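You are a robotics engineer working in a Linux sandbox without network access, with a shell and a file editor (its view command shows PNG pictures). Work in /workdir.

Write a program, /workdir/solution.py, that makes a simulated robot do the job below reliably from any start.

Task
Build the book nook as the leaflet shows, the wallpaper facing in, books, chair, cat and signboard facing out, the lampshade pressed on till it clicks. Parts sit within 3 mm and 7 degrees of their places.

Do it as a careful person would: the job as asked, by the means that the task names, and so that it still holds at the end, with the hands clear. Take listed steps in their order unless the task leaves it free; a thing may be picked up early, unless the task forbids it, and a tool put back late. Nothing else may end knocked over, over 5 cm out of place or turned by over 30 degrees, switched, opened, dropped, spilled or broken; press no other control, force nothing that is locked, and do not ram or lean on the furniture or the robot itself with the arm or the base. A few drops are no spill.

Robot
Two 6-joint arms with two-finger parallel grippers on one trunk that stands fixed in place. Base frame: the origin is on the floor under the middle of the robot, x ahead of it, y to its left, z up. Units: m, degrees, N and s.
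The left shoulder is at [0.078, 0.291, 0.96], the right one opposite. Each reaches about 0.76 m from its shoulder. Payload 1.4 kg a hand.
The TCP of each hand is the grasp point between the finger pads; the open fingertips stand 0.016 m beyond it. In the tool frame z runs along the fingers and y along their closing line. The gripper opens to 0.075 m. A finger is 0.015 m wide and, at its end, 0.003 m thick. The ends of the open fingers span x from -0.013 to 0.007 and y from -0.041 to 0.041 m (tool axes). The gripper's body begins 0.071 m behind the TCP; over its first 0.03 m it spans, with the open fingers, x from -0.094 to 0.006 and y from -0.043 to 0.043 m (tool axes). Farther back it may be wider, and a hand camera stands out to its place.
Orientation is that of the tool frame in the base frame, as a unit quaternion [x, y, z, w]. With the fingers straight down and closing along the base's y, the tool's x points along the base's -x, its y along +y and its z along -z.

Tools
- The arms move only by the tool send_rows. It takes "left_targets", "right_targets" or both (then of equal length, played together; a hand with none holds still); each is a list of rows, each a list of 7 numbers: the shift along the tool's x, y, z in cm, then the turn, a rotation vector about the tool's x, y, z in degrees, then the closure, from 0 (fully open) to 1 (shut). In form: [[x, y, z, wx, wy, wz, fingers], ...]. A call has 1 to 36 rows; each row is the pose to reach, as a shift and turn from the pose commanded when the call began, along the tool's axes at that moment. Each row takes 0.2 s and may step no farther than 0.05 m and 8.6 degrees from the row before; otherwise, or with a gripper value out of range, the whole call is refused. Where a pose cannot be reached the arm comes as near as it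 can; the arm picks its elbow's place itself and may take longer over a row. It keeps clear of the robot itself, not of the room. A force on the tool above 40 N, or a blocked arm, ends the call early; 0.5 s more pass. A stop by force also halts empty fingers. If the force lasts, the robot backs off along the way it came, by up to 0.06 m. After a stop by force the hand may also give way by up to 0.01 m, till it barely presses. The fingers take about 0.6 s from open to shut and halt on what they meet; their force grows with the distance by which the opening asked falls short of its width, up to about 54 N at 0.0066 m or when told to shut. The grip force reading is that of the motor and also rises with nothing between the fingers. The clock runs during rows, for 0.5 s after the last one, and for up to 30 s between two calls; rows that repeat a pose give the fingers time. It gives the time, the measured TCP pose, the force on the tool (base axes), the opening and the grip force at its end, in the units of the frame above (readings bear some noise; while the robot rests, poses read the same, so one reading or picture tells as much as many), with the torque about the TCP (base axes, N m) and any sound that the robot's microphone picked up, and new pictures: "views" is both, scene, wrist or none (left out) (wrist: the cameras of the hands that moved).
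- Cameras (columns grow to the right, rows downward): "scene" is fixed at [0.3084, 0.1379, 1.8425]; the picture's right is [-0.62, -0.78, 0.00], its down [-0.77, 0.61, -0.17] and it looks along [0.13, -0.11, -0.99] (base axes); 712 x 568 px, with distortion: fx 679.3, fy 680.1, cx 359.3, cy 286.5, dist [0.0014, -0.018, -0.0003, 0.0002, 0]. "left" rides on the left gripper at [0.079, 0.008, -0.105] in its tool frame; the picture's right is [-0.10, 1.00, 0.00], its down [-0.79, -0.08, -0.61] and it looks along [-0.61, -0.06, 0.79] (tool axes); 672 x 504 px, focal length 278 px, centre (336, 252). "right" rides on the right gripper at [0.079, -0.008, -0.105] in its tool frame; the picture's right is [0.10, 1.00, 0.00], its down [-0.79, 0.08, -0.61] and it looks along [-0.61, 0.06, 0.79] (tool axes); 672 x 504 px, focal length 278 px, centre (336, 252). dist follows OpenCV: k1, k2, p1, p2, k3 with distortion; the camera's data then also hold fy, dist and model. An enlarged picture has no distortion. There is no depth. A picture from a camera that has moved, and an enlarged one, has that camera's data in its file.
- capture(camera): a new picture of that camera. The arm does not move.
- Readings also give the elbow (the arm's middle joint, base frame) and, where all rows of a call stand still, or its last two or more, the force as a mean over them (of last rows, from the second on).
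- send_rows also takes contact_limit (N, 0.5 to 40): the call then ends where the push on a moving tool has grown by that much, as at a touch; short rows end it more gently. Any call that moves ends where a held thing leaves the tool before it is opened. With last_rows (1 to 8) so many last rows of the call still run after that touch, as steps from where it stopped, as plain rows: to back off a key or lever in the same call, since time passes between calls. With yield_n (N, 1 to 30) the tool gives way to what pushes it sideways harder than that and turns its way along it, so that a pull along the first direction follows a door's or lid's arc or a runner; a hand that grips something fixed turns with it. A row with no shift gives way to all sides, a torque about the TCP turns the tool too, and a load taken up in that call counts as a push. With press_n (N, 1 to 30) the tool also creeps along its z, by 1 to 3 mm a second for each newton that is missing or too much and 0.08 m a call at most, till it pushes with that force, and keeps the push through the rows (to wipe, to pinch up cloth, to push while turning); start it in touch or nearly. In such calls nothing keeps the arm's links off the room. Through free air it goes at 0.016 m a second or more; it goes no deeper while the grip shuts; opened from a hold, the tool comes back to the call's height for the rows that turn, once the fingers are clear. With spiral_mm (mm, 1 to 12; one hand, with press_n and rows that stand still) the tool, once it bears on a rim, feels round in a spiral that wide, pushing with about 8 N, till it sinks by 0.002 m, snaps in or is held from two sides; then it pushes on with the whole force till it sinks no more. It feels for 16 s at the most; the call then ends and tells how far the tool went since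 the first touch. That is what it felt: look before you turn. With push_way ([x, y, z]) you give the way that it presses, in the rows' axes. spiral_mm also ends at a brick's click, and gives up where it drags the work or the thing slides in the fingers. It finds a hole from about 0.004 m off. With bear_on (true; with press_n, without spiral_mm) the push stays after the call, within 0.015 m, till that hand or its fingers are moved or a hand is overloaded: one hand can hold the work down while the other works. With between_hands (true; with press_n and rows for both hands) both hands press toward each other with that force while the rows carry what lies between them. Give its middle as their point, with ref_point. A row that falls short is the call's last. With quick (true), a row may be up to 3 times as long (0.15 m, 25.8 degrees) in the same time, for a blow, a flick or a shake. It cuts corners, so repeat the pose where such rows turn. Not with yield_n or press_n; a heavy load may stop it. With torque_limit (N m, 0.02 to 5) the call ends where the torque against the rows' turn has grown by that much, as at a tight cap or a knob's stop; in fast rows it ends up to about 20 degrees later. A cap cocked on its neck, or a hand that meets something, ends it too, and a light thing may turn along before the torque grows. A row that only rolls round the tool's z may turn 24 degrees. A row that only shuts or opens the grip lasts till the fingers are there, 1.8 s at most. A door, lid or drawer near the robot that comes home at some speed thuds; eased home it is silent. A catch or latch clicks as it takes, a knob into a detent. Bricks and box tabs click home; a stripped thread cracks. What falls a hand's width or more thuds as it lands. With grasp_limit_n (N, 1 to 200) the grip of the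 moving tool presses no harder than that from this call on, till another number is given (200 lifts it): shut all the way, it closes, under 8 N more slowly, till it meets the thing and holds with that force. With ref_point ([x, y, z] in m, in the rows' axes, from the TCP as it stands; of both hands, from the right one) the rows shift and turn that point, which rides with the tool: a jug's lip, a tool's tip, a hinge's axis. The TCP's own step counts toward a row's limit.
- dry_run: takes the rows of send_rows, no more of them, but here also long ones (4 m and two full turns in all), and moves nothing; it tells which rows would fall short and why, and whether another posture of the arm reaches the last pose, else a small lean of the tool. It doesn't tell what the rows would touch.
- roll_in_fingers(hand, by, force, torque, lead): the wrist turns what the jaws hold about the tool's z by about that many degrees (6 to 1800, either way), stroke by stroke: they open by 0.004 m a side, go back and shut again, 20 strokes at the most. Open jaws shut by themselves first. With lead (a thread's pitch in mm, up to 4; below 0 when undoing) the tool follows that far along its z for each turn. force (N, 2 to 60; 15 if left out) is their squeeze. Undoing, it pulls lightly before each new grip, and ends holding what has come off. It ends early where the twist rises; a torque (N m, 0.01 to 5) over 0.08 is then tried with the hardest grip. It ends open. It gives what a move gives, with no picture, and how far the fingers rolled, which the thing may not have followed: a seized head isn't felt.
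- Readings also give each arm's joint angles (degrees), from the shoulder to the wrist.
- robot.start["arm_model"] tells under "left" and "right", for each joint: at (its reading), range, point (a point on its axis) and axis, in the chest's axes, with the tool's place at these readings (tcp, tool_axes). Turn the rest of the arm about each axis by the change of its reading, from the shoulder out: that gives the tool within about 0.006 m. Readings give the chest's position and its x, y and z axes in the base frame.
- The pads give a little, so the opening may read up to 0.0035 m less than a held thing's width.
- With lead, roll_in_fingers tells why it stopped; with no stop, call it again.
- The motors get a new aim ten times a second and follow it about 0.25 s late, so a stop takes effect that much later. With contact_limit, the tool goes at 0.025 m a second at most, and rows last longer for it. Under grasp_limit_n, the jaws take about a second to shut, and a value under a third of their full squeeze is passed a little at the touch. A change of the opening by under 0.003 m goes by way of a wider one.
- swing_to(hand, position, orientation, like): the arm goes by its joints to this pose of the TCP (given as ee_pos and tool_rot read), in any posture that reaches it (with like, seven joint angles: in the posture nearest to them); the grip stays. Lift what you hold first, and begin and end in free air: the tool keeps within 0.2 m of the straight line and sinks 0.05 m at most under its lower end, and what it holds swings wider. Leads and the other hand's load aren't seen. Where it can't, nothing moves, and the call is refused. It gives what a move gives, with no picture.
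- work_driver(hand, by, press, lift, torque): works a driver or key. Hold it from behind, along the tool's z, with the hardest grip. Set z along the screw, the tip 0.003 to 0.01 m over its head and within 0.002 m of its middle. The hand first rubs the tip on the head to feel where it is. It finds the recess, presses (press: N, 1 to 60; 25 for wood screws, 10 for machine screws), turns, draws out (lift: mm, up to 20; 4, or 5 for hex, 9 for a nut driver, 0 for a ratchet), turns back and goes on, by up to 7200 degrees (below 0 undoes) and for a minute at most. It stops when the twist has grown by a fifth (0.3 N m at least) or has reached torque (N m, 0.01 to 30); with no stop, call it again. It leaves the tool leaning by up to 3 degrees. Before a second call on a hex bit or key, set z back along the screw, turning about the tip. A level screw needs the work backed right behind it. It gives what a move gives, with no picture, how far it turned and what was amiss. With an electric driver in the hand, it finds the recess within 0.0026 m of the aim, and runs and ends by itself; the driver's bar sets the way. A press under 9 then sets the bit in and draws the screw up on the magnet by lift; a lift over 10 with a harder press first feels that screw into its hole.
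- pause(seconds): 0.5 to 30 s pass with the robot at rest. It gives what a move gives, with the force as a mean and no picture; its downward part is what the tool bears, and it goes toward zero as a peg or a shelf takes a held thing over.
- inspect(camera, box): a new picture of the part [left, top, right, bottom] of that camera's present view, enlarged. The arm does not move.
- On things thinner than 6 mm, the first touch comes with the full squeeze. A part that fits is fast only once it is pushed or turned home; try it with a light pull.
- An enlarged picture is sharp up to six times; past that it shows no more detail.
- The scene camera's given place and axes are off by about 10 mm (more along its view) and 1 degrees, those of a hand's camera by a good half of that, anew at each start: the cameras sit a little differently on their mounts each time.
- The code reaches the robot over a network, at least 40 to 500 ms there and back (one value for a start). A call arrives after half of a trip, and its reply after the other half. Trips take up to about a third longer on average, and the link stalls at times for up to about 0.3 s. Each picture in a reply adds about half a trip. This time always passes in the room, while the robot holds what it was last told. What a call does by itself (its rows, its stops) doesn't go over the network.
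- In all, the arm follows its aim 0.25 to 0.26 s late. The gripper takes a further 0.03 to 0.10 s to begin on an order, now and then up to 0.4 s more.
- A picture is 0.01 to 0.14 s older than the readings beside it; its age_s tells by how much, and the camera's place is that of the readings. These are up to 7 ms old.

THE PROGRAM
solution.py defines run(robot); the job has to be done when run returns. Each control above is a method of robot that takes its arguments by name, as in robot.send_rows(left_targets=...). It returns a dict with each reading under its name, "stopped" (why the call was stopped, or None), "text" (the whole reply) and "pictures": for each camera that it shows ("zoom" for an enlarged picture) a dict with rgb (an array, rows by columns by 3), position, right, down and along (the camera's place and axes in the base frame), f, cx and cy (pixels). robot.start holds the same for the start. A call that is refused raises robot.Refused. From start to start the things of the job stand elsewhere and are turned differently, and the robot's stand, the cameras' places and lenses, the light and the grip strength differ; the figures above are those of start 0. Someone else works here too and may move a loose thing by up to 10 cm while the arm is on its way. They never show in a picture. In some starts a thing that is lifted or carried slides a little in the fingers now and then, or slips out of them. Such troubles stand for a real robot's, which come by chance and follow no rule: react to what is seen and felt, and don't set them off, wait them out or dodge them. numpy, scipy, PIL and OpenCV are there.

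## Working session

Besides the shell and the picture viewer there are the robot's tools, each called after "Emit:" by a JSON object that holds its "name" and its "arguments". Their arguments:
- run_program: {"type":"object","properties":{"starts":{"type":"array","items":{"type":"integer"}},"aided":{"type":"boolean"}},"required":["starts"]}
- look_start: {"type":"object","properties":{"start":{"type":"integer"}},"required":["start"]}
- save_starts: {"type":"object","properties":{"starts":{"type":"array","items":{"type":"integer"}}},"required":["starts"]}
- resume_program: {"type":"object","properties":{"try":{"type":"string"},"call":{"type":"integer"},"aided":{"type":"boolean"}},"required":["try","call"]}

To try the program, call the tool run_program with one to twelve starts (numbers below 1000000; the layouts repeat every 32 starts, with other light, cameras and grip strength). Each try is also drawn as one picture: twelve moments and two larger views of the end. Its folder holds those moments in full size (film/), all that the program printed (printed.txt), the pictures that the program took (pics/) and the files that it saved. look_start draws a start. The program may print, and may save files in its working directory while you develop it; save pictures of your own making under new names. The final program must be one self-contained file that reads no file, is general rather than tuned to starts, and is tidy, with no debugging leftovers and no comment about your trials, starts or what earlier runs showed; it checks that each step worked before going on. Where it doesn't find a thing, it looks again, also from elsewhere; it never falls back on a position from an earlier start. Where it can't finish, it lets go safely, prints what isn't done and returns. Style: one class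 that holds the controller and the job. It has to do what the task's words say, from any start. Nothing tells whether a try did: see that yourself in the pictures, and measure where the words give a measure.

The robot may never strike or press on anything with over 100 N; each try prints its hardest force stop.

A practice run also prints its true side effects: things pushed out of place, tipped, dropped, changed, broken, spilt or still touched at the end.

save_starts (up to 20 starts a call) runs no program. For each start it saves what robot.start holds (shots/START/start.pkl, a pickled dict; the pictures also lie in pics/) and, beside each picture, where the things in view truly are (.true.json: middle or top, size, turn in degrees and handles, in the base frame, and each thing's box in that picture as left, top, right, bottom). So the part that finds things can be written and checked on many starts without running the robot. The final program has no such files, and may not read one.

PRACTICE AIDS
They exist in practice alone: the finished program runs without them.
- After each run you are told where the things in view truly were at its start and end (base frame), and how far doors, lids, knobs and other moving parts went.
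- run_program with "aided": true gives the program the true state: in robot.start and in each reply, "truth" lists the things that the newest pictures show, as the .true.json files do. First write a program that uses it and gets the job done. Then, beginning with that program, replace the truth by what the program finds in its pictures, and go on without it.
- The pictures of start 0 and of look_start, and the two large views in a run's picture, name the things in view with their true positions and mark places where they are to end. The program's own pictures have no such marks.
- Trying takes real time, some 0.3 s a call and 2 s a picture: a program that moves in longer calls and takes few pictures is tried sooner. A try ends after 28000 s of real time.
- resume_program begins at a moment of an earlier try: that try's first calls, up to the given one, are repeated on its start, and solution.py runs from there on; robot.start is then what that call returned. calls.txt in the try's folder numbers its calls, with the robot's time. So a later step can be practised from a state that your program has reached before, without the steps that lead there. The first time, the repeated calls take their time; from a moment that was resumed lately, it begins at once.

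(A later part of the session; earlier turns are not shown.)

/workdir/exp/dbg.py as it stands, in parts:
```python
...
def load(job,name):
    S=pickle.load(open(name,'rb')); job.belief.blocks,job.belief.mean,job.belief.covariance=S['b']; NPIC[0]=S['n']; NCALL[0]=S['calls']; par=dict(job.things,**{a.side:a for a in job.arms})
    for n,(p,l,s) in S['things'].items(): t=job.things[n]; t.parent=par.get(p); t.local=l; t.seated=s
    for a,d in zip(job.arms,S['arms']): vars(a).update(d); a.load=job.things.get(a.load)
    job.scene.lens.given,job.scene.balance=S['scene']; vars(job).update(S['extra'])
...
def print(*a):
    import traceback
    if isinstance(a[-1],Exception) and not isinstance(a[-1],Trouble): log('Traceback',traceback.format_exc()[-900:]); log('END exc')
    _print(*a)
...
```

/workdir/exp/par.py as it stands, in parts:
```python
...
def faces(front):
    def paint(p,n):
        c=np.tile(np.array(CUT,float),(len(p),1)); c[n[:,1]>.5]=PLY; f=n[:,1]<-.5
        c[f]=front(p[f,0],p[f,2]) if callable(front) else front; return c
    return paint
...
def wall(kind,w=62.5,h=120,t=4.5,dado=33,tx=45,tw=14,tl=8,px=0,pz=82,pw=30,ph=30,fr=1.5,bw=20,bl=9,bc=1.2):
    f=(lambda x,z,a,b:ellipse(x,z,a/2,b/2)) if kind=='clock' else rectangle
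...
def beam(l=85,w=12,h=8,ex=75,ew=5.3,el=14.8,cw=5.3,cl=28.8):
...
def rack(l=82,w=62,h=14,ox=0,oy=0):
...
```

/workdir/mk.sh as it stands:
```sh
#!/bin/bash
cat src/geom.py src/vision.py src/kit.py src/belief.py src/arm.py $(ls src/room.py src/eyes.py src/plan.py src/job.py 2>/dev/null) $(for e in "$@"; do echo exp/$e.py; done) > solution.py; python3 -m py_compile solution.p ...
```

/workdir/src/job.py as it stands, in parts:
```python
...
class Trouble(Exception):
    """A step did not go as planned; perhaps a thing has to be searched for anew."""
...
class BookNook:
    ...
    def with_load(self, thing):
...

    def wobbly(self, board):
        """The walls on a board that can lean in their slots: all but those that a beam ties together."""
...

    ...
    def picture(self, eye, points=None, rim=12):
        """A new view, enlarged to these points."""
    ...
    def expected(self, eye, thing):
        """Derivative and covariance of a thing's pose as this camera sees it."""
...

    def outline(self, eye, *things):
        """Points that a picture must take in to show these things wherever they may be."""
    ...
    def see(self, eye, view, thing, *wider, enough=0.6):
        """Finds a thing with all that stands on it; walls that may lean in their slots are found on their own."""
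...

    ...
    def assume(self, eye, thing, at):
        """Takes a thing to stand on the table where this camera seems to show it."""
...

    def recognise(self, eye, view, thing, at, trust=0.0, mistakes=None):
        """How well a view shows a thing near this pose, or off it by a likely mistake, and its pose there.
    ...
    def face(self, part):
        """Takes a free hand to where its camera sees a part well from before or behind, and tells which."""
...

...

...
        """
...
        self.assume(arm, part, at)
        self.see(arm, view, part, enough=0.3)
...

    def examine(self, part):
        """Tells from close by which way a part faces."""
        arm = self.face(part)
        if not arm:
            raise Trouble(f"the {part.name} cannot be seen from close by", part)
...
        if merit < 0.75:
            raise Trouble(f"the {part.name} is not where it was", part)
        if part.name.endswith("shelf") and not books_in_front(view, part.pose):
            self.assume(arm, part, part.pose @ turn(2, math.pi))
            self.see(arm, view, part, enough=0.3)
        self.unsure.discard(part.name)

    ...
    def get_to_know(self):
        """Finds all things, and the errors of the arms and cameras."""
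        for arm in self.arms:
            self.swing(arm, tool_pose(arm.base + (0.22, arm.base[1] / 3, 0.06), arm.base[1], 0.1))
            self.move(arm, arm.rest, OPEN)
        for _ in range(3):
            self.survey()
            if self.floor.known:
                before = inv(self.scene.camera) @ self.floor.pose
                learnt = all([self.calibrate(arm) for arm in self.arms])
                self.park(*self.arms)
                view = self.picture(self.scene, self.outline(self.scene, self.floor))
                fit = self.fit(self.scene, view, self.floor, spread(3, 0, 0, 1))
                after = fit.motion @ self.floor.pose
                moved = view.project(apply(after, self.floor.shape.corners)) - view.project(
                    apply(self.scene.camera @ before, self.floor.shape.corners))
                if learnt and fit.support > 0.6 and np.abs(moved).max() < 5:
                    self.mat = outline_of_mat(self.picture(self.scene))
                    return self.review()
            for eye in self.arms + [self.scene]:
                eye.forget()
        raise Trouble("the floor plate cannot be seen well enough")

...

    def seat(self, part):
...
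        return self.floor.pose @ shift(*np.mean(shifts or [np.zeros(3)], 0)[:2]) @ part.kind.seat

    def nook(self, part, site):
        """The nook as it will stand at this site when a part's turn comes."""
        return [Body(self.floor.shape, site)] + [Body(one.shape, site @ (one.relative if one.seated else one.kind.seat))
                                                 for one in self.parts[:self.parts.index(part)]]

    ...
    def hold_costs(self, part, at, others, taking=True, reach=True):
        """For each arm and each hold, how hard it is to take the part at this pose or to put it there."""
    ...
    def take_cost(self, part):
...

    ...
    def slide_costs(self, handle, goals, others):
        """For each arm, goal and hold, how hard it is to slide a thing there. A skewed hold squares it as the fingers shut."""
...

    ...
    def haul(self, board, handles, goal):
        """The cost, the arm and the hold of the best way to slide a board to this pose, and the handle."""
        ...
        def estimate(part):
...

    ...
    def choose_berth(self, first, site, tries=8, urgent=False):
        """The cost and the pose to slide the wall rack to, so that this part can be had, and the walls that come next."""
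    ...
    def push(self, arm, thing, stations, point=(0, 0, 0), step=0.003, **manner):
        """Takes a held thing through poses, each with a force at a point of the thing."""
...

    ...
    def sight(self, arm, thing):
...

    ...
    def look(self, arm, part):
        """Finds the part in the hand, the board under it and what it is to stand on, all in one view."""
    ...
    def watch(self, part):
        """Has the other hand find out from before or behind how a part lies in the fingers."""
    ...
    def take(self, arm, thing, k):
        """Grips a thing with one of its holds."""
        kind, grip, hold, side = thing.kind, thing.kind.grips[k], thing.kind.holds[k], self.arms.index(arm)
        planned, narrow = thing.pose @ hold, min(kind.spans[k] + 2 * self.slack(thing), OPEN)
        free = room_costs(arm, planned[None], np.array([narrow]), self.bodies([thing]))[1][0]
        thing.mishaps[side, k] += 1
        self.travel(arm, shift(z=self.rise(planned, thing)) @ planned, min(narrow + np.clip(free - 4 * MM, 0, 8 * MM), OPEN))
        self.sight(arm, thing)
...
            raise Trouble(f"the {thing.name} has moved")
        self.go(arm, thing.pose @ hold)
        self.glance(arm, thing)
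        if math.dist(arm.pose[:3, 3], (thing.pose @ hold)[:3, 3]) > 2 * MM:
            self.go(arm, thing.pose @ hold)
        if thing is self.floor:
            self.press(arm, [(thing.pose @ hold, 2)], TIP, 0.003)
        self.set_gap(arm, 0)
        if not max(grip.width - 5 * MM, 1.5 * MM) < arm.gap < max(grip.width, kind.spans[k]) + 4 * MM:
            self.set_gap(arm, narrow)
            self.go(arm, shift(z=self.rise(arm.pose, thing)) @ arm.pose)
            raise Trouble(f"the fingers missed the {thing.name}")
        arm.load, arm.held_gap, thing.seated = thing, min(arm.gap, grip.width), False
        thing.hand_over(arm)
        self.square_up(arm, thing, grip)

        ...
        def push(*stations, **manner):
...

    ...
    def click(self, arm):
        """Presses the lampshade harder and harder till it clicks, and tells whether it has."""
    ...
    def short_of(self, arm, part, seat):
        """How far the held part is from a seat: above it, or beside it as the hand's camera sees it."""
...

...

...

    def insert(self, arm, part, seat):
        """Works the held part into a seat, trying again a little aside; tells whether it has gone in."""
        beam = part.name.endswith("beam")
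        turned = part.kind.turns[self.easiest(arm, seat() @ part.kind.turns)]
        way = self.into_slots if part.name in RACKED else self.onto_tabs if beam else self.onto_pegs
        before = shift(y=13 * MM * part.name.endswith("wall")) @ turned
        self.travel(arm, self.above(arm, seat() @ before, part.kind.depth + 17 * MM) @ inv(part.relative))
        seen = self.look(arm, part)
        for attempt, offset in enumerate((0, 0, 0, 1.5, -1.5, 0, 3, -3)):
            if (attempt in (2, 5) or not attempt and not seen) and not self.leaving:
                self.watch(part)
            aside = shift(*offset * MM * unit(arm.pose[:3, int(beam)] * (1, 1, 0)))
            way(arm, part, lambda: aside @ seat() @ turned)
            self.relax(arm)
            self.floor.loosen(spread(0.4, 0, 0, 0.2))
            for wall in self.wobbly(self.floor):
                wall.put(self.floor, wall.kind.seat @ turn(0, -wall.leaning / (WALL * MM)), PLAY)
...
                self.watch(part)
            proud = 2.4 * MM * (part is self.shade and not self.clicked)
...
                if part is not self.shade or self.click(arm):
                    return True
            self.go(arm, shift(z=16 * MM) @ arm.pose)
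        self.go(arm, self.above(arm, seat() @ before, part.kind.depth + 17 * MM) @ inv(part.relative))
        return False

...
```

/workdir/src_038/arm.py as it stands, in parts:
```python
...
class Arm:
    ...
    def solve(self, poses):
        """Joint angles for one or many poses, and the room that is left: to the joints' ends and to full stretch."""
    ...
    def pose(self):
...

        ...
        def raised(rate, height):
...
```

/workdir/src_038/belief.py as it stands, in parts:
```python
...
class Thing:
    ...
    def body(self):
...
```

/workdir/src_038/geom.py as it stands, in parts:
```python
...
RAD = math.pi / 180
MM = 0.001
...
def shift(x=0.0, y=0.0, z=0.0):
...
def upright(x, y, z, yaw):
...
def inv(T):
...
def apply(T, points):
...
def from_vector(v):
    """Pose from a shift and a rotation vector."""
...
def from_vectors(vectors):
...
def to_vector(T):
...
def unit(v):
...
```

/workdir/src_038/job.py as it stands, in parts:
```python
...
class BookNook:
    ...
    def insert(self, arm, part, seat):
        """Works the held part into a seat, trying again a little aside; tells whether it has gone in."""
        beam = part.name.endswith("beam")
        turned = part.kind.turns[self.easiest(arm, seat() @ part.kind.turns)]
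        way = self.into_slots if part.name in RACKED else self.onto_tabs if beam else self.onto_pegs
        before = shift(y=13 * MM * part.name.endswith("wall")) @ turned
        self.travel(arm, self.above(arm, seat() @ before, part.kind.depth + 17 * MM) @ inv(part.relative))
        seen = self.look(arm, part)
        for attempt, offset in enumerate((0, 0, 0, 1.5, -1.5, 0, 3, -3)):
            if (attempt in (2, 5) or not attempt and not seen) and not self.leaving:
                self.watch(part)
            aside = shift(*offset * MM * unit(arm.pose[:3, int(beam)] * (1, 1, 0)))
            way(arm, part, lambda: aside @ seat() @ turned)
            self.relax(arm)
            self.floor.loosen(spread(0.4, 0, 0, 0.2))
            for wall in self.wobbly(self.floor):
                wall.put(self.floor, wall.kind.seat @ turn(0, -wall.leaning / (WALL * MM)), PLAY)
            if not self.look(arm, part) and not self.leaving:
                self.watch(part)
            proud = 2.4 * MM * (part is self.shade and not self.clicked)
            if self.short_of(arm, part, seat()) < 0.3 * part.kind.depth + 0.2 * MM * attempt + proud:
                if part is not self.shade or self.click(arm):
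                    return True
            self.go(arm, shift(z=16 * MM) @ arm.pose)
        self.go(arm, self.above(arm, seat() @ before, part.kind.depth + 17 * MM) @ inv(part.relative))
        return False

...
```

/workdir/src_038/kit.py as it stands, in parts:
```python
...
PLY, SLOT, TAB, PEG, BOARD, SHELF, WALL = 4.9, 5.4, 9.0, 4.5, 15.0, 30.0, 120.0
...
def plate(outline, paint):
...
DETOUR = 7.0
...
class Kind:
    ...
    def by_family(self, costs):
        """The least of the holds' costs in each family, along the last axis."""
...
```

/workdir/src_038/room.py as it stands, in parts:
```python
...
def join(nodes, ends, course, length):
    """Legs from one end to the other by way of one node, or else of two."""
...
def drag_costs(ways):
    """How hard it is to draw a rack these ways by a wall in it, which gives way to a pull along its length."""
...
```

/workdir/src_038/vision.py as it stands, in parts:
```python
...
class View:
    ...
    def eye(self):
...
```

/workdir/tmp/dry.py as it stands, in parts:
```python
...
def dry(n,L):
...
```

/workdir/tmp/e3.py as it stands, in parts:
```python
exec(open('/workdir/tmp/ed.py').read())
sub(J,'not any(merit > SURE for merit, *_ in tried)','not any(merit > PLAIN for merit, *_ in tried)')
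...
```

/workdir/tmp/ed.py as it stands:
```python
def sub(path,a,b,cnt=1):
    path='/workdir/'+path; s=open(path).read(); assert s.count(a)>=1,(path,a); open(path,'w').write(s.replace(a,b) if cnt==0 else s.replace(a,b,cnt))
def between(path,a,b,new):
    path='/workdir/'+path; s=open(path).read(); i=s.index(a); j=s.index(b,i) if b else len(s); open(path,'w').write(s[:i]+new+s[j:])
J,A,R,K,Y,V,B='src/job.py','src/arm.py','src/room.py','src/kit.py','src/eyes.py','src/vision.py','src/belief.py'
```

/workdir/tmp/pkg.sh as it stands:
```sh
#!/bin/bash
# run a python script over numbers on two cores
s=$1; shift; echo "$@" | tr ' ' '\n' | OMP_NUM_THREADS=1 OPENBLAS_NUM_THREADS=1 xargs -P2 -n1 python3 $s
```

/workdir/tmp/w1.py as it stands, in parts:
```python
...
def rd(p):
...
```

```bash
cd /workdir && cat > tmp/e1.py <<'E'
exec(open('/workdir/tmp/ed.py').read())
between(J,'    def examine(self, part):','        if part.name.endswith("shelf") and not books_in_front','''    def identify(self, arm, part, trust):
        """Finds how a loose part is turned, in a second round from the place that the first has found.

        Gives the view and how well it shows the part.
        """
        view, before = self.picture(arm, self.outline(arm, part), 25), part.pose
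        first = self.recognise(arm, view, part, before, trust)
        second = self.recognise(arm, view, part, pose(before[:3, :3], first[1][:3, 3]), trust)
        merit, at = max(first, second, key=lambda entry: entry[0])
        self.assume(arm, part, at)
        self.see(arm, view, part, enough=0.3)
        return view, merit

    def examine(self, part):
        """Tells from close by which way a part faces."""
        arm = self.face(part)
        if not arm:
            raise Trouble(f"the {part.name} cannot be seen from close by", part)
        view, merit = self.identify(arm, part, 0.06)
        if merit < 0.75:
            raise Trouble(f"the {part.name} is not where it was", part)
''')
sub(J,'''        self.sight(arm, thing)
        if math.dist(planned[:3, 3], (thing.pose @ hold)[:3, 3]) > 8 * MM:
''','''        self.sight(arm, thing)
        if thing.name == "teapot" and not thing.parent:
            self.identify(arm, thing, 0.1)
        moved = to_vector(inv(planned) @ thing.pose @ hold)
        if np.linalg.norm(moved[:3]) > 8 * MM or np.linalg.norm(moved[3:]) > 20 * RAD:
''')
between(J,'    def seat(self, part):','    def nook(self','''    def seat(self, part):
        """Where a part belongs: its place on the floor plate, shifted with the parts that carry it. Walls are to stand upright."""
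        x, y, z = part.kind.seat[:3, 3]
        shifts = [apply(one.relative @ inv(one.kind.seat), (*foot[:2], 0 if one.name.endswith("wall") else z)) - foot
                  for one in map(self.things.get, part.kind.on) if one.seated for foot in [one.kind.seat[:3, 3]]]
        return self.floor.pose @ shift(*np.mean(shifts or [np.zeros(3)], 0)[:2]) @ part.kind.seat

''')
sub(J,"        x, y, z = part.kind.seat[:3, 3]\n","        height = part.kind.seat[2, 3]\n"); sub(J,'else z)) - foot','else height)) - foot')
sub(J,'''    def insert(self, arm, part, seat):''','''    def loose_under(self, part):
        """The walls that are to carry a part and may lean."""
        return [wall for wall in self.wobbly(self.floor) if wall.name in part.kind.on]

    def straddles(self, beam):
        """Whether the walls that may lean have their tabs where a beam has its slots."""
        tabs = [apply(inv(beam.pose) @ wall.pose, (0, 0, WALL * MM))[0] for wall in self.loose_under(beam)]
        return all(abs(abs(tab) - 75 * MM) < 4.5 * MM for tab in tabs)

    def insert(self, arm, part, seat):''')
sub(J,'''            if not self.look(arm, part) and not self.leaving:
                self.watch(part)
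''','''            seen = self.look(arm, part) and all(self.expected(arm, wall)[1][3, 3] < RAD ** 2 for wall in self.loose_under(part))
            if not seen and not self.leaving:
                self.watch(part)
''')
sub(J,"0.2 * MM * attempt + proud:","0.2 * MM * attempt + proud and self.straddles(part):")
E
python3 tmp/e1.py; grep -n "def is_off" -A6 src/*.py; python3 - <<'E'
exec(open('/workdir/tmp/w1.py').read().split("if __name__")[0])
for d in sorted(glob.glob('/workdir/runs/03[678]_start*')):
    try: F=list(rd(d+'/fits.pkl'))
    except Exception: continue
    by={}
    for f in F: by.setdefault(f['n'],{})[f['name']]=f
    out=[]
    for n,g in by.items():
        if 'back beam' in g and g['back beam']['held'] and 'floor' in g:
            b=g['back beam']['pose']; z=(inv(g['floor']['pose'])@b)[2,3]*1e3-120
            if abs(z)<5: out.append(f"p{n} z{z:.1f} "+' '.join(f"{abs(apply(inv(b)@g[w]['pose'],(0,0,.12))[0])*1e3-75:.1f}" if w in g else '--' for w in('picture wall','clock wall')))
    print(d[-11:],out)
E
```

```text
src/geom.py:88:def is_off(A, B, millimetres, degrees):
src/geom.py-89-    """Whether two poses differ by more than this, seen from above."""
src/geom.py-90-    return math.dist(A[:2, 3], B[:2, 3]) > millimetres * MM or abs(yaw_of(inv(A) @ B)) > degrees * RAD
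src/geom.py-91-
src/geom.py-92-
src/geom.py-93-def unit(v):
src/geom.py-94-    return v / np.maximum(np.linalg.norm(v, axis=-1, keepdims=True), 1e-12)
036_start14 []
036_start15 []
036_start16 ['p197 z0.3 -0.3 -0.5']
036_start17 ['p241 z0.5 -0.6 -0.3']
036_start18 ['p213 z1.3 0.6 -0.8']
036_start19 []
036_start20 []
036_start21 []
037_start14 []
037_start15 ['p213 z2.7 1.1 -0.7']
037_start19 ['p210 z1.1 -0.1 -0.0']
037_start20 ['p264 z1.2 0.0 0.4']
037_start21 []
037_start49 []
037_start64 ['p201 z0.2 -0.1 -0.4']
037_start68 ['p225 z-1.6 -0.8 1.4']
037_start70 ['p221 z0.3 0.5 -0.7']
037_start71 ['p188 z4.0 2.3 -0.6', 'p195 z0.4 -0.6 -0.6']
037_start72 ['p246 z0.4 0.0 0.1']
037_start75 ['p228 z0.0 -- --']
038_start21 ['p234 z0.2 0.2 -1.7']
038_start22 ['p185 z0.7 1.0 0.0']
038_start23 ['p188 z4.0 7.0 -0.4', 'p190 z-0.0 0.4 -0.6']
038_start24 ['p195 z-0.1 0.3 -0.5']
038_start25 ['p182 z4.5 -- 0.4', 'p186 z-0.1 1.1 -1.0']
038_start26 ['p183 z0.5 1.0 0.1']
038_start27 []
038_start28 ['p201 z1.6 1.6 --', 'p203 z4.2 -0.1 7.8', 'p207 z0.4 0.5 -0.6']
038_start29 ['p189 z0.2 5.0 --']
038_start30 ['p182 z-0.1 0.3 -0.2']
038_start31 ['p182 z-0.1 0.8 -0.9']
```

```bash
cd /workdir && python3 - <<'E'
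exec(open('/workdir/tmp/ed.py').read())
sub(J,"abs(abs(tab) - 75 * MM) < 4.5 * MM","abs(abs(tab) - 75 * MM) < 4 * MM")
sub(J,'''            if self.short_of(arm, part, seat()) < 0.3 * part.kind.depth + 0.2 * MM * attempt + proud and self.straddles(part):
                if part is not self.shade or self.click(arm):
                    return True
''','''            down = self.short_of(arm, part, seat()) < 0.3 * part.kind.depth + 0.2 * MM * attempt + proud
            if down and self.straddles(part) and (part is not self.shade or self.click(arm)):
                return True
''')
E
awk 'length>130{print FILENAME":"FNR": "length": "$0}' src/*.py; ./mk.sh dbg; FAST=1 tmp/pkg.sh tmp/dry.py 20 2>&1 | tail -5
```

```text
src/arm.py:213: 134:         here, aside, *above = self.solve(np.array([np.eye(4), shift(*out * MM)] + [raised(rate, 6 * MM) for rate in rates]) @ tool)[0]
src/job.py:456: 131:         """Where a part belongs: its place on the floor plate, shifted with the parts that carry it. Walls are to stand upright."""
src/job.py:540: 131:                                           [body for body in others if body.name != handle.name]).min((0, 2)) for share in (1, 0.6))
src/job.py:541: 134:         costs = DETOUR + np.minimum(whole, partly + DETOUR) + drag_costs(ways) + np.linalg.norm(ways * (10, 10, 0, 0, 0, 1.5), axis=1)
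src/job.py:554: 134:         return [one for one in (self.floor, self.things["railing"]) if one in load and (not load[1:] or self.take_cost(one) < np.inf)]
src/job.py:587: 134:         movable, batches = self.with_load(self.floor) + self.with_load(self.rack), [some for some in (walls[:-1], walls[-1:]) if some]
src/job.py:616: 142:             lambda k: max(self.haul(self.floor, handles, sites[k])[0] - slides[k] - DETOUR, 0) if k and self.with_load(self.floor)[1:] else 0,
src/job.py:617: 134:             lambda k: sum(max(self.choose_berth(wall, sites[k], 2, wall is todo[0])[0] - rough[wall][k], 0) for wall, *_ in batches))]
src/job.py:630: 131:             takes = self.hold_costs(part, body.pose, others) + np.where(part.kind.square | bool(k or part is not clock), 0, np.inf)
src/job.py:631: 133:             return min((part.kind.by_family(takes)[:, None] + puts.get(part, 0)).min(), 10 * DETOUR if part is first else 5 * DETOUR)
src/job.py:811: 131:         options = [shift(point[0], 0, point[2]) @ from_vector(np.r_[0, 0, 0, share * math.asin(np.linalg.norm(axis)) * unit(axis)])
src/job.py:978: 131:             self.push(arm, part, [(at(3, 2, 3.5), 0.5), (at(3, 2, 1), 1.5), (at(-6, 2, 0), 2), (at(2, 0, 0), 3), (at(0, 0, 0), 4)],
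src/job.py:1111: 134:             self.berth = self.choose_berth(self.with_load(self.rack)[1], self.site)[1] if self.with_load(self.rack)[1:] else self.home
    fit = self.fit(eye, view, thing)
  File "/workdir/src/job.py", line 179, in fit
    view.pose, group = eye.camera, [one for one in self.with_load(thing) if one not in apart]
    ^^^^^^^^^
AttributeError: 'NoneType' object has no attribute 'pose' and no __dict__ for setting new attributes
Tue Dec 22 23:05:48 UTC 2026
```

```bash
cd /workdir && cat tmp/dry.py | cut -c1-220; sed -n '205,216p' src/arm.py; sed -n '452,461p;532,556p;580,635p;806,816p;1106,1113p' src/job.py
```

```text
# kinematic dry run of the plan with perfect sight
exec(open('/workdir/tmp/new.py').read())
class Kin:
    class Refused(Exception): pass
    def __init__(s,n): s.start=pickle.load(open(f'/workdir/shots/{n if os.path.exists(f"/workdir/shots/{n}") else 0}/start.pkl','rb')); s.t=0
Arm.bend=lambda *a:np.zeros(6); Arm.learn_lag=lambda *a:None
class Dry(BookNook):
    def send(s,arm,aims,closure=None):
        arm.closure=arm.closure if closure is None else closure
        arm.aim=aims[-1]; arm.angles=arm.solve(arm.aim)[0]; s.clicked|=arm.load is not None and arm.load.name=='lampshade' and abs(arm.load.pose[2,3]-.817)<.002; s.robot.t+=.2*len(aims)+.7
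        arm.gap=max(OPEN*(1-arm.closure),getattr(arm,'width',0) if arm.closure==1 else 0)
    def picture(s,*a,**k): s.pics+=1
    def outline(s,*a): pass
    def see(s,*a,**k): return True
    def take(s,arm,thing,k):
        g=thing.kind.grips[k]; arm.width=g.width; c=s.hold_costs(thing,thing.pose,s.bodies([thing]))[s.arms.index(arm),k]
        s.line.append(f'{thing.name[:8]} {arm.side[0]} l{LEANS[k%len(LEANS)]:.0f} c{c:.1f}'+(f' sk{g.skew}' if g.skew else '')); super().take(arm,thing,k)
    def square_up(s,arm,thing,grip):
        g=SimpleNamespace(**dict(vars(grip),skew=0)); super().square_up(arm,thing,g)
    def drag(s,arm,board,goal): s.push(arm,board,[(goal,1)],step=.006)
    def mount(s,arm,part):
        at=s.seat(part)@part.kind.turns; at=at[s.easiest(arm,at)]; tool=at@inv(part.relative)
        s.line[-1]+=f'+{reach_costs(arm,at[None],inv(part.relative),part.kind.way_in)[0]:.1f}+{room_costs(arm,tool[None],np.array([arm.gap+.008]),s.bodies([part]))[0][0]:.1f}'; super().mount(arm,part)
    def set_down(s,arm,spots,c): s.line[-1]+=f' STOW{spots[0,:2,3]}'; super().set_down(arm,spots,c)
    def slide(s,b,h,goal): a=b.pose; super().slide(b,h,goal); s.line[-1]+=f' SLIDE{a[:2,3]}{yaw_of(a)/RAD:.0f}>{goal[:2,3]}{yaw_of(goal)/RAD:.0f} '
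if os.environ.get('FAST'): Dry.way=lambda s,arm,goal,gap: goal[None]
def layout(n):
    L=layout0(n); P=L['poses']
    if abs(yaw_of(P['small rack'])/RAD+90)>90: P['small rack']=P['small rack']@turn(2,math.pi)
    if P['leaflet'][1,3]<-.3: P['leaflet']=upright(.76,-.03,TABLE_Z,-90*RAD)
    return L
def layout0(n):
    fs=sorted(glob.glob(f'/workdir/runs/*_start{n}/end.pkl'))
    for f in fs[::-1]:
        L=pickle.load(open(f,'rb'))['layout']
        if len(L['poses'])==23 and 'get_to_know ok' in open(f[:-7]+'log.txt').read(): return L
    L=pickle.load(open(f'/workdir/tmp/lay{n}.pkl','rb')); return L
def setup(n,L):
    job=Dry(Kin(n)); job.pics=0; job.line=[]; job.mat=L['mat']
    for name,T in L['poses'].items():
        if name in RACKED: r,x,y=RACKED[name]; job.things[name].put(job.things[r],shift(x*MM,y*MM),spread(1,1,1,1))
        else: job.things[name].put(None,upright(*T[:2,3],TABLE_Z-job.things[name].shape.low[2],yaw_of(T)),spread(1,1,1,1))
    for arm in job.arms: arm.friction*=0; arm.lag*=0; job.send(arm,[poses_of(arm.rest)])
    return job
def dry(n,L):
    job=setup(n,L); t0=time.time()
    try:
        for _ in range(60):
            if all(p.seated for p in job.parts): break
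            job.step()
        r='ok'
    except Trouble as e: r='FAIL '+str(e)
    return job,f'{n} {r} sim {job.robot.t:.0f}s pics {job.pics} cpu {time.time()-t0:.0f}s'
if __name__=='__main__':
    for n in map(int,sys.argv[1:]):
        job,r=dry(n,layout(n)); print(r,'\n   ',' | '.join(l for l in job.line if os.environ.get('ALL') or any(w in l for w in('SLIDE','STOW','window','picture','clock','bea','front'))),flush=True)
        To that end the hand pitches a little, about a point that rises straight.
        """
        out = turn(2, self.solve(tool)[0][0])[:3, 0]

        def raised(rate, height):
            return shift(*point + height * UP) @ from_vector(np.r_[0, 0, 0, rate * height * np.cross(UP, out)]) @ shift(*-point)

        rates = np.linspace(-0.2, 0.2, 17) * RAD / MM
        here, aside, *above = self.solve(np.array([np.eye(4), shift(*out * MM)] + [raised(rate, 6 * MM) for rate in rates]) @ tool)[0]
        moving = (np.abs(above - here) / (np.abs(aside - here) + 0.15 * RAD))[:, 1:4].min(1)
        return functools.partial(raised, rates[np.argmax(np.minimum(moving, 2.5) - 3 * np.abs(rates) * MM / RAD)])


    # ------------------------------------------------------------ planning

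    def seat(self, part):
        """Where a part belongs: its place on the floor plate, shifted with the parts that carry it. Walls are to stand upright."""
        height = part.kind.seat[2, 3]
        shifts = [apply(one.relative @ inv(one.kind.seat), (*foot[:2], 0 if one.name.endswith("wall") else height)) - foot
                  for one in map(self.things.get, part.kind.on) if one.seated for foot in [one.kind.seat[:3, 3]]]
        return self.floor.pose @ shift(*np.mean(shifts or [np.zeros(3)], 0)[:2]) @ part.kind.seat

        on_mat = inside(self.mat, corners_at(berths, rack.shape)).min(1) > -10 * MM
        ways = np.array([to_vector(inv(rack.pose) @ berth) for berth in berths[on_mat]]).reshape(-1, 6)
        ways = ways[drag_costs(ways) < np.inf]
        for share in np.linspace(1, 0, 8, endpoint=False):
            ways = ways[room.clearance(rack.pose @ from_vectors(share * ways), rack.kind.cloud) >= least]
        ways = np.r_[np.zeros((1, 6)), ways]
        berths = rack.pose @ from_vectors(ways)
        whole, partly = (self.slide_costs(handle, rack.pose @ from_vectors(share * ways) @ handle.relative,
                                          [body for body in others if body.name != handle.name]).min((0, 2)) for share in (1, 0.6))
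        costs = DETOUR + np.minimum(whole, partly + DETOUR) + drag_costs(ways) + np.linalg.norm(ways * (10, 10, 0, 0, 0, 1.5), axis=1)
        costs[0] = 5 * DETOUR if homeward and is_off(rack.pose, self.home, 44, 26) else 0
        return berths[costs < np.inf], costs[costs < np.inf]

    def wall_costs(self, wall, berths, puts):
        """For each site and each berth of the rack, how hard it is to reach a wall with a hold that will do for its seat."""
        kind = wall.kind
        takes = kind.by_family(self.reach_table(kind, berths @ wall.relative, slice(None)) + kind.costs / 2 + kind.skews)
        return np.minimum([(takes + put[:, None]).min((0, 2)) for put in puts.swapaxes(0, 1)], 10 * DETOUR)

    def handles(self):
        """What the floor plate can be slid by: the pegs that are still free, or the railing."""
        load = self.with_load(self.floor)
        return [one for one in (self.floor, self.things["railing"]) if one in load and (not load[1:] or self.take_cost(one) < np.inf)]

    def haul(self, board, handles, goal):
        sites = np.r_[[here], sites[inside(self.mat, corners_at(sites, self.floor.shape)).min(1) > -3 * MM]]
        slides = np.min([self.slide_costs(handle, sites @ inv(here) @ handle.pose, self.bodies([handle])).min((0, 2))
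                         for handle in handles], 0, initial=2 * DETOUR)
        totals = 5 + slides + [np.linalg.norm(to_vector(inv(here) @ site) * (10, 10, 0, 0, 0, 2)) for site in sites]
        totals[0], puts = 0, {part: np.maximum(*[self.seat_costs(part, shift(x * MM) @ sites, part is todo[0]) for x in (0, 10)])
                              for part in todo}
        small, walls = (self.with_load(self.things[rack])[1:] for rack in ("small rack", "wall rack"))
        movable, batches = self.with_load(self.floor) + self.with_load(self.rack), [some for some in (walls[:-1], walls[-1:]) if some]

        takings = {part: self.hold_costs(part, part.pose, self.bodies([part] + movable)) for part in todo if part not in walls}

        def estimate(part):
            takes = np.minimum(part.kind.by_family(takings[part]), np.inf if part.parent else DETOUR)
            return np.minimum((takes[:, None] + puts[part]).min((0, 2)), 10 * DETOUR)

        def among_all(parts, k):
            """How much more these parts cost among all things. A loose part can be moved first, if it can be taken now."""
            gone, more = self.in_lane(sites[k]) + [self.floor], 0
            for part in parts:
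                others = self.nook(part, sites[k]) + self.bodies(gone + self.parts[:self.parts.index(part) + 1])
                takes = self.hold_costs(part, part.pose, others) if part.parent or part is todo[0] else takings[part]
                if not part.parent:
                    takes = np.minimum(takes, DETOUR + (part is todo[0] and self.take_cost(part)))
                costs = takes + self.hold_costs(part, sites[k] @ part.kind.seat, others, False)
                more += max(min(costs.min(), 10 * DETOUR) - rough[part][k], 0)
            return more

        rough = {part: estimate(part) for part in takings}
        loose = [part for part in takings if not part.parent and (part.name in SIDED or part is todo[0])]
        for batch in batches:
            berths, costs = self.berths(walls[-1] in batch, self.bodies([self.floor] + self.parts[:self.parts.index(walls[0])]))
            rough[batch[0]] = (costs + sum(self.wall_costs(wall, berths, puts[wall]) for wall in batch)).min(1)
        return sites[cheapest(
            totals + sum(rough.values()),
            lambda k: sum(0.7 * DETOUR if thing in self.parts else np.inf for thing in self.in_lane(sites[k]) if k),
            functools.partial(among_all, small), functools.partial(among_all, loose),
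            lambda k: max(self.haul(self.floor, handles, sites[k])[0] - slides[k] - DETOUR, 0) if k and self.with_load(self.floor)[1:] else 0,
            lambda k: sum(max(self.choose_berth(wall, sites[k], 2, wall is todo[0])[0] - rough[wall][k], 0) for wall, *_ in batches))]

    def choose_berth(self, first, site, tries=8, urgent=False):
        """The cost and the pose to slide the wall rack to, so that this part can be had, and the walls that come next."""
        *walls, clock = self.with_load(self.rack)[1:]
        walls, inverse = [clock] if first is clock else walls, inv(self.rack.pose)
        berths, costs = self.berths(first is clock, self.outlook(first, site) + [first.body] if first in walls else self.bodies())
        puts = {wall: self.seat_costs(wall, site[None], urgent and wall is first) for wall in walls}

        def exact(part, k):
            motions = {one.name: berths[k] @ inverse for one in self.with_load(self.rack)}
            *others, body = [Body(body.shape, motions.get(body.name, np.eye(4)) @ body.pose)
                             for body in (self.outlook(part, site) if part in walls else self.bodies([part])) + [part.body]]
            takes = self.hold_costs(part, body.pose, others) + np.where(part.kind.square | bool(k or part is not clock), 0, np.inf)
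            return min((part.kind.by_family(takes)[:, None] + puts.get(part, 0)).min(), 10 * DETOUR if part is first else 5 * DETOUR)

        rough = costs + (first in walls) * sum(self.wall_costs(wall, berths, puts[wall])[0] for wall in walls)
        order, tried = list(np.argsort(rough)), []
        while order and len(tried) < tries:
        """Allows for the fingers having centred and turned a thing. A skewed hand may have turned it only partly."""
        axis = np.cross(thing.relative[:3, :3] @ turn(2, grip.heading * RAD)[:3, 1], (0, 1, 0))
        point, before = apply(thing.relative, grip.point), thing.local
        thing.loosen(thing.in_grip(0.4 + abs(grip.skew) / 12, 0.8, 0.4, 0.9, 0.5 if thing.name in RACKED else 1.1,
                                   0.9 + abs(grip.skew) / 17))
        options = [shift(point[0], 0, point[2]) @ from_vector(np.r_[0, 0, 0, share * math.asin(np.linalg.norm(axis)) * unit(axis)])
                   @ shift(*-point) @ before for share in np.linspace(1, 0, 1 + abs(grip.skew) // 6)]
        view, supports = self.picture(arm, self.outline(arm, thing), 60) if grip.skew else None, []
        for thing.local in options:
            supports.append(view and self.fit(arm, view, thing).support)
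        thing.local = options[np.argmax(supports)]
    def prepare(self):
        """One step toward having the floor plate in easy reach."""
        if self.site is None:
            self.home = self.rack.pose if self.home is None else self.home
            self.site = self.choose_site()
            self.berth = self.choose_berth(self.with_load(self.rack)[1], self.site)[1] if self.with_load(self.rack)[1:] else self.home
        self.ready = not is_off(self.floor.pose, self.site, 12, 6) or self.slides >= MOST_SLIDES
        if self.ready:
```

```bash
cd /workdir && python3 - <<'E'
exec(open('/workdir/tmp/ed.py').read())
sub('tmp/dry.py',"    def outline(s,*a): pass\n","    def outline(s,*a): pass\n    def identify(s,*a): pass\n")
sub(A,'''        here, aside, *above = self.solve(np.array([np.eye(4), shift(*out * MM)] + [raised(rate, 6 * MM) for rate in rates]) @ tool)[0]
''','''        motions = [np.eye(4), shift(*out * MM)] + [raised(rate, 6 * MM) for rate in rates]
        here, aside, *above = self.solve(np.array(motions) @ tool)[0]
''')
sub(J,'shifted with the parts that carry it. Walls are to stand upright."""','shifted with the parts that carry it, or with a wall\'s foot."""')
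sub(J,'''        whole, partly = (self.slide_costs(handle, rack.pose @ from_vectors(share * ways) @ handle.relative,
                                          [body for body in others if body.name != handle.name]).min((0, 2)) for share in (1, 0.6))
        costs = DETOUR + np.minimum(whole, partly + DETOUR) + drag_costs(ways) + np.linalg.norm(ways * (10, 10, 0, 0, 0, 1.5), axis=1)
''','''        others = [body for body in others if body.name != handle.name]
        whole, partly = (self.slide_costs(handle, rack.pose @ from_vectors(share * ways) @ handle.relative, others).min((0, 2))
                         for share in (1, 0.6))
        costs = DETOUR + np.minimum(whole, partly + DETOUR) + drag_costs(ways)
        costs += np.linalg.norm(ways * (10, 10, 0, 0, 0, 1.5), axis=1)
''')
sub(J,'''        return [one for one in (self.floor, self.things["railing"]) if one in load and (not load[1:] or self.take_cost(one) < np.inf)]
''','''        return [one for one in (self.floor, self.things["railing"])
                if one in load and (not load[1:] or self.take_cost(one) < np.inf)]
''')
sub(J,'''        movable, batches = self.with_load(self.floor) + self.with_load(self.rack), [some for some in (walls[:-1], walls[-1:]) if some]

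''','''        movable = self.with_load(self.floor) + self.with_load(self.rack)
        batches = [some for some in (walls[:-1], walls[-1:]) if some]
''')
sub(J,'''        rough = {part: estimate(part) for part in takings}
''','''        def hauling(k):
            """How much more the slide costs with all that stands on the floor plate."""
            loaded = k and self.with_load(self.floor)[1:]
            return max(self.haul(self.floor, handles, sites[k])[0] - slides[k] - DETOUR, 0) if loaded else 0

        def berthing(k):
            """How much more the walls cost among all things."""
            return sum(max(self.choose_berth(wall, sites[k], 2, wall is todo[0])[0] - rough[wall][k], 0) for wall, *_ in batches)

        rough = {part: estimate(part) for part in takings}
''')
between(J,'''            functools.partial(among_all, small), functools.partial(among_all, loose),''','''    def choose_berth''','''            functools.partial(among_all, small), functools.partial(among_all, loose), hauling, berthing)]

''')
sub(J,'''            takes = self.hold_costs(part, body.pose, others) + np.where(part.kind.square | bool(k or part is not clock), 0, np.inf)
            return min((part.kind.by_family(takes)[:, None] + puts.get(part, 0)).min(), 10 * DETOUR if part is first else 5 * DETOUR)
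''','''            allowed = part.kind.square | bool(k or part is not clock)
            takes = part.kind.by_family(self.hold_costs(part, body.pose, others) + np.where(allowed, 0, np.inf))
            return min((takes[:, None] + puts.get(part, 0)).min(), 10 * DETOUR if part is first else 5 * DETOUR)
''')
sub(J,'''        options = [shift(point[0], 0, point[2]) @ from_vector(np.r_[0, 0, 0, share * math.asin(np.linalg.norm(axis)) * unit(axis)])
                   @ shift(*-point) @ before for share in np.linspace(1, 0, 1 + abs(grip.skew) // 6)]
''','''        whole = np.r_[0, 0, 0, math.asin(np.linalg.norm(axis)) * unit(axis)]
        options = [shift(point[0], 0, point[2]) @ from_vector(share * whole) @ shift(*-point) @ before
                   for share in np.linspace(1, 0, 1 + abs(grip.skew) // 6)]
''')
sub(J,'''        for _ in range(3):
            self.push(arm, part, [(at(3, 2, 3.5), 0.5), (at(3, 2, 1), 1.5), (at(-6, 2, 0), 2), (at(2, 0, 0), 3), (at(0, 0, 0), 4)],
                      (-side * 25 * MM, 0, 0), 0.8 * MM)
''','''        for _ in range(3):
            stations = [(at(3, 2, 3.5), 0.5), (at(3, 2, 1), 1.5), (at(-6, 2, 0), 2), (at(2, 0, 0), 3), (at(0, 0, 0), 4)]
            self.push(arm, part, stations, (-side * 25 * MM, 0, 0), 0.8 * MM)
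''')
sub(J,'''            self.berth = self.choose_berth(self.with_load(self.rack)[1], self.site)[1] if self.with_load(self.rack)[1:] else self.home
''','''            walls = self.with_load(self.rack)[1:]
            self.berth = self.choose_berth(walls[0], self.site)[1] if walls else self.home
''')
E
awk 'length>130{print FILENAME":"FNR": "length": "$0}' src/*.py; ./mk.sh dbg; FAST=1 tmp/pkg.sh tmp/dry.py 20 2>&1 | tail -5; cp -r src src_039
```

```text
20 ok sim 530s pics 158 cpu 33s 
    front be l l8 c0.2 STOW[0.52 0.46] | back bea l l8 c0.2 STOW[0.43 0.55] | floor l l15 c0.3 SLIDE[0.52 0.08]-80>[0.37 0.07]-92  | armchair r l43 c1.0 STOW[ 0.55 -0.05] | clock wa l l8 c0.2 SLIDE[0.55 0.3 ]-127>[0.49 0.3 ]-82  | window w l l15 c0.4+0.4+0.0 | picture  l l8 c0.3+0.1+0.0 | clock wa l l8 c0.3 SLIDE[0.49 0.3 ]-82>[0.51 0.3 ]-103  | clock wa l l15 c0.3+0.2+0.0 | back bea l l8 c0.0+0.2+1.1 | front be l l8 c0.1+0.2+0.0
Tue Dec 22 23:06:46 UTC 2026
```

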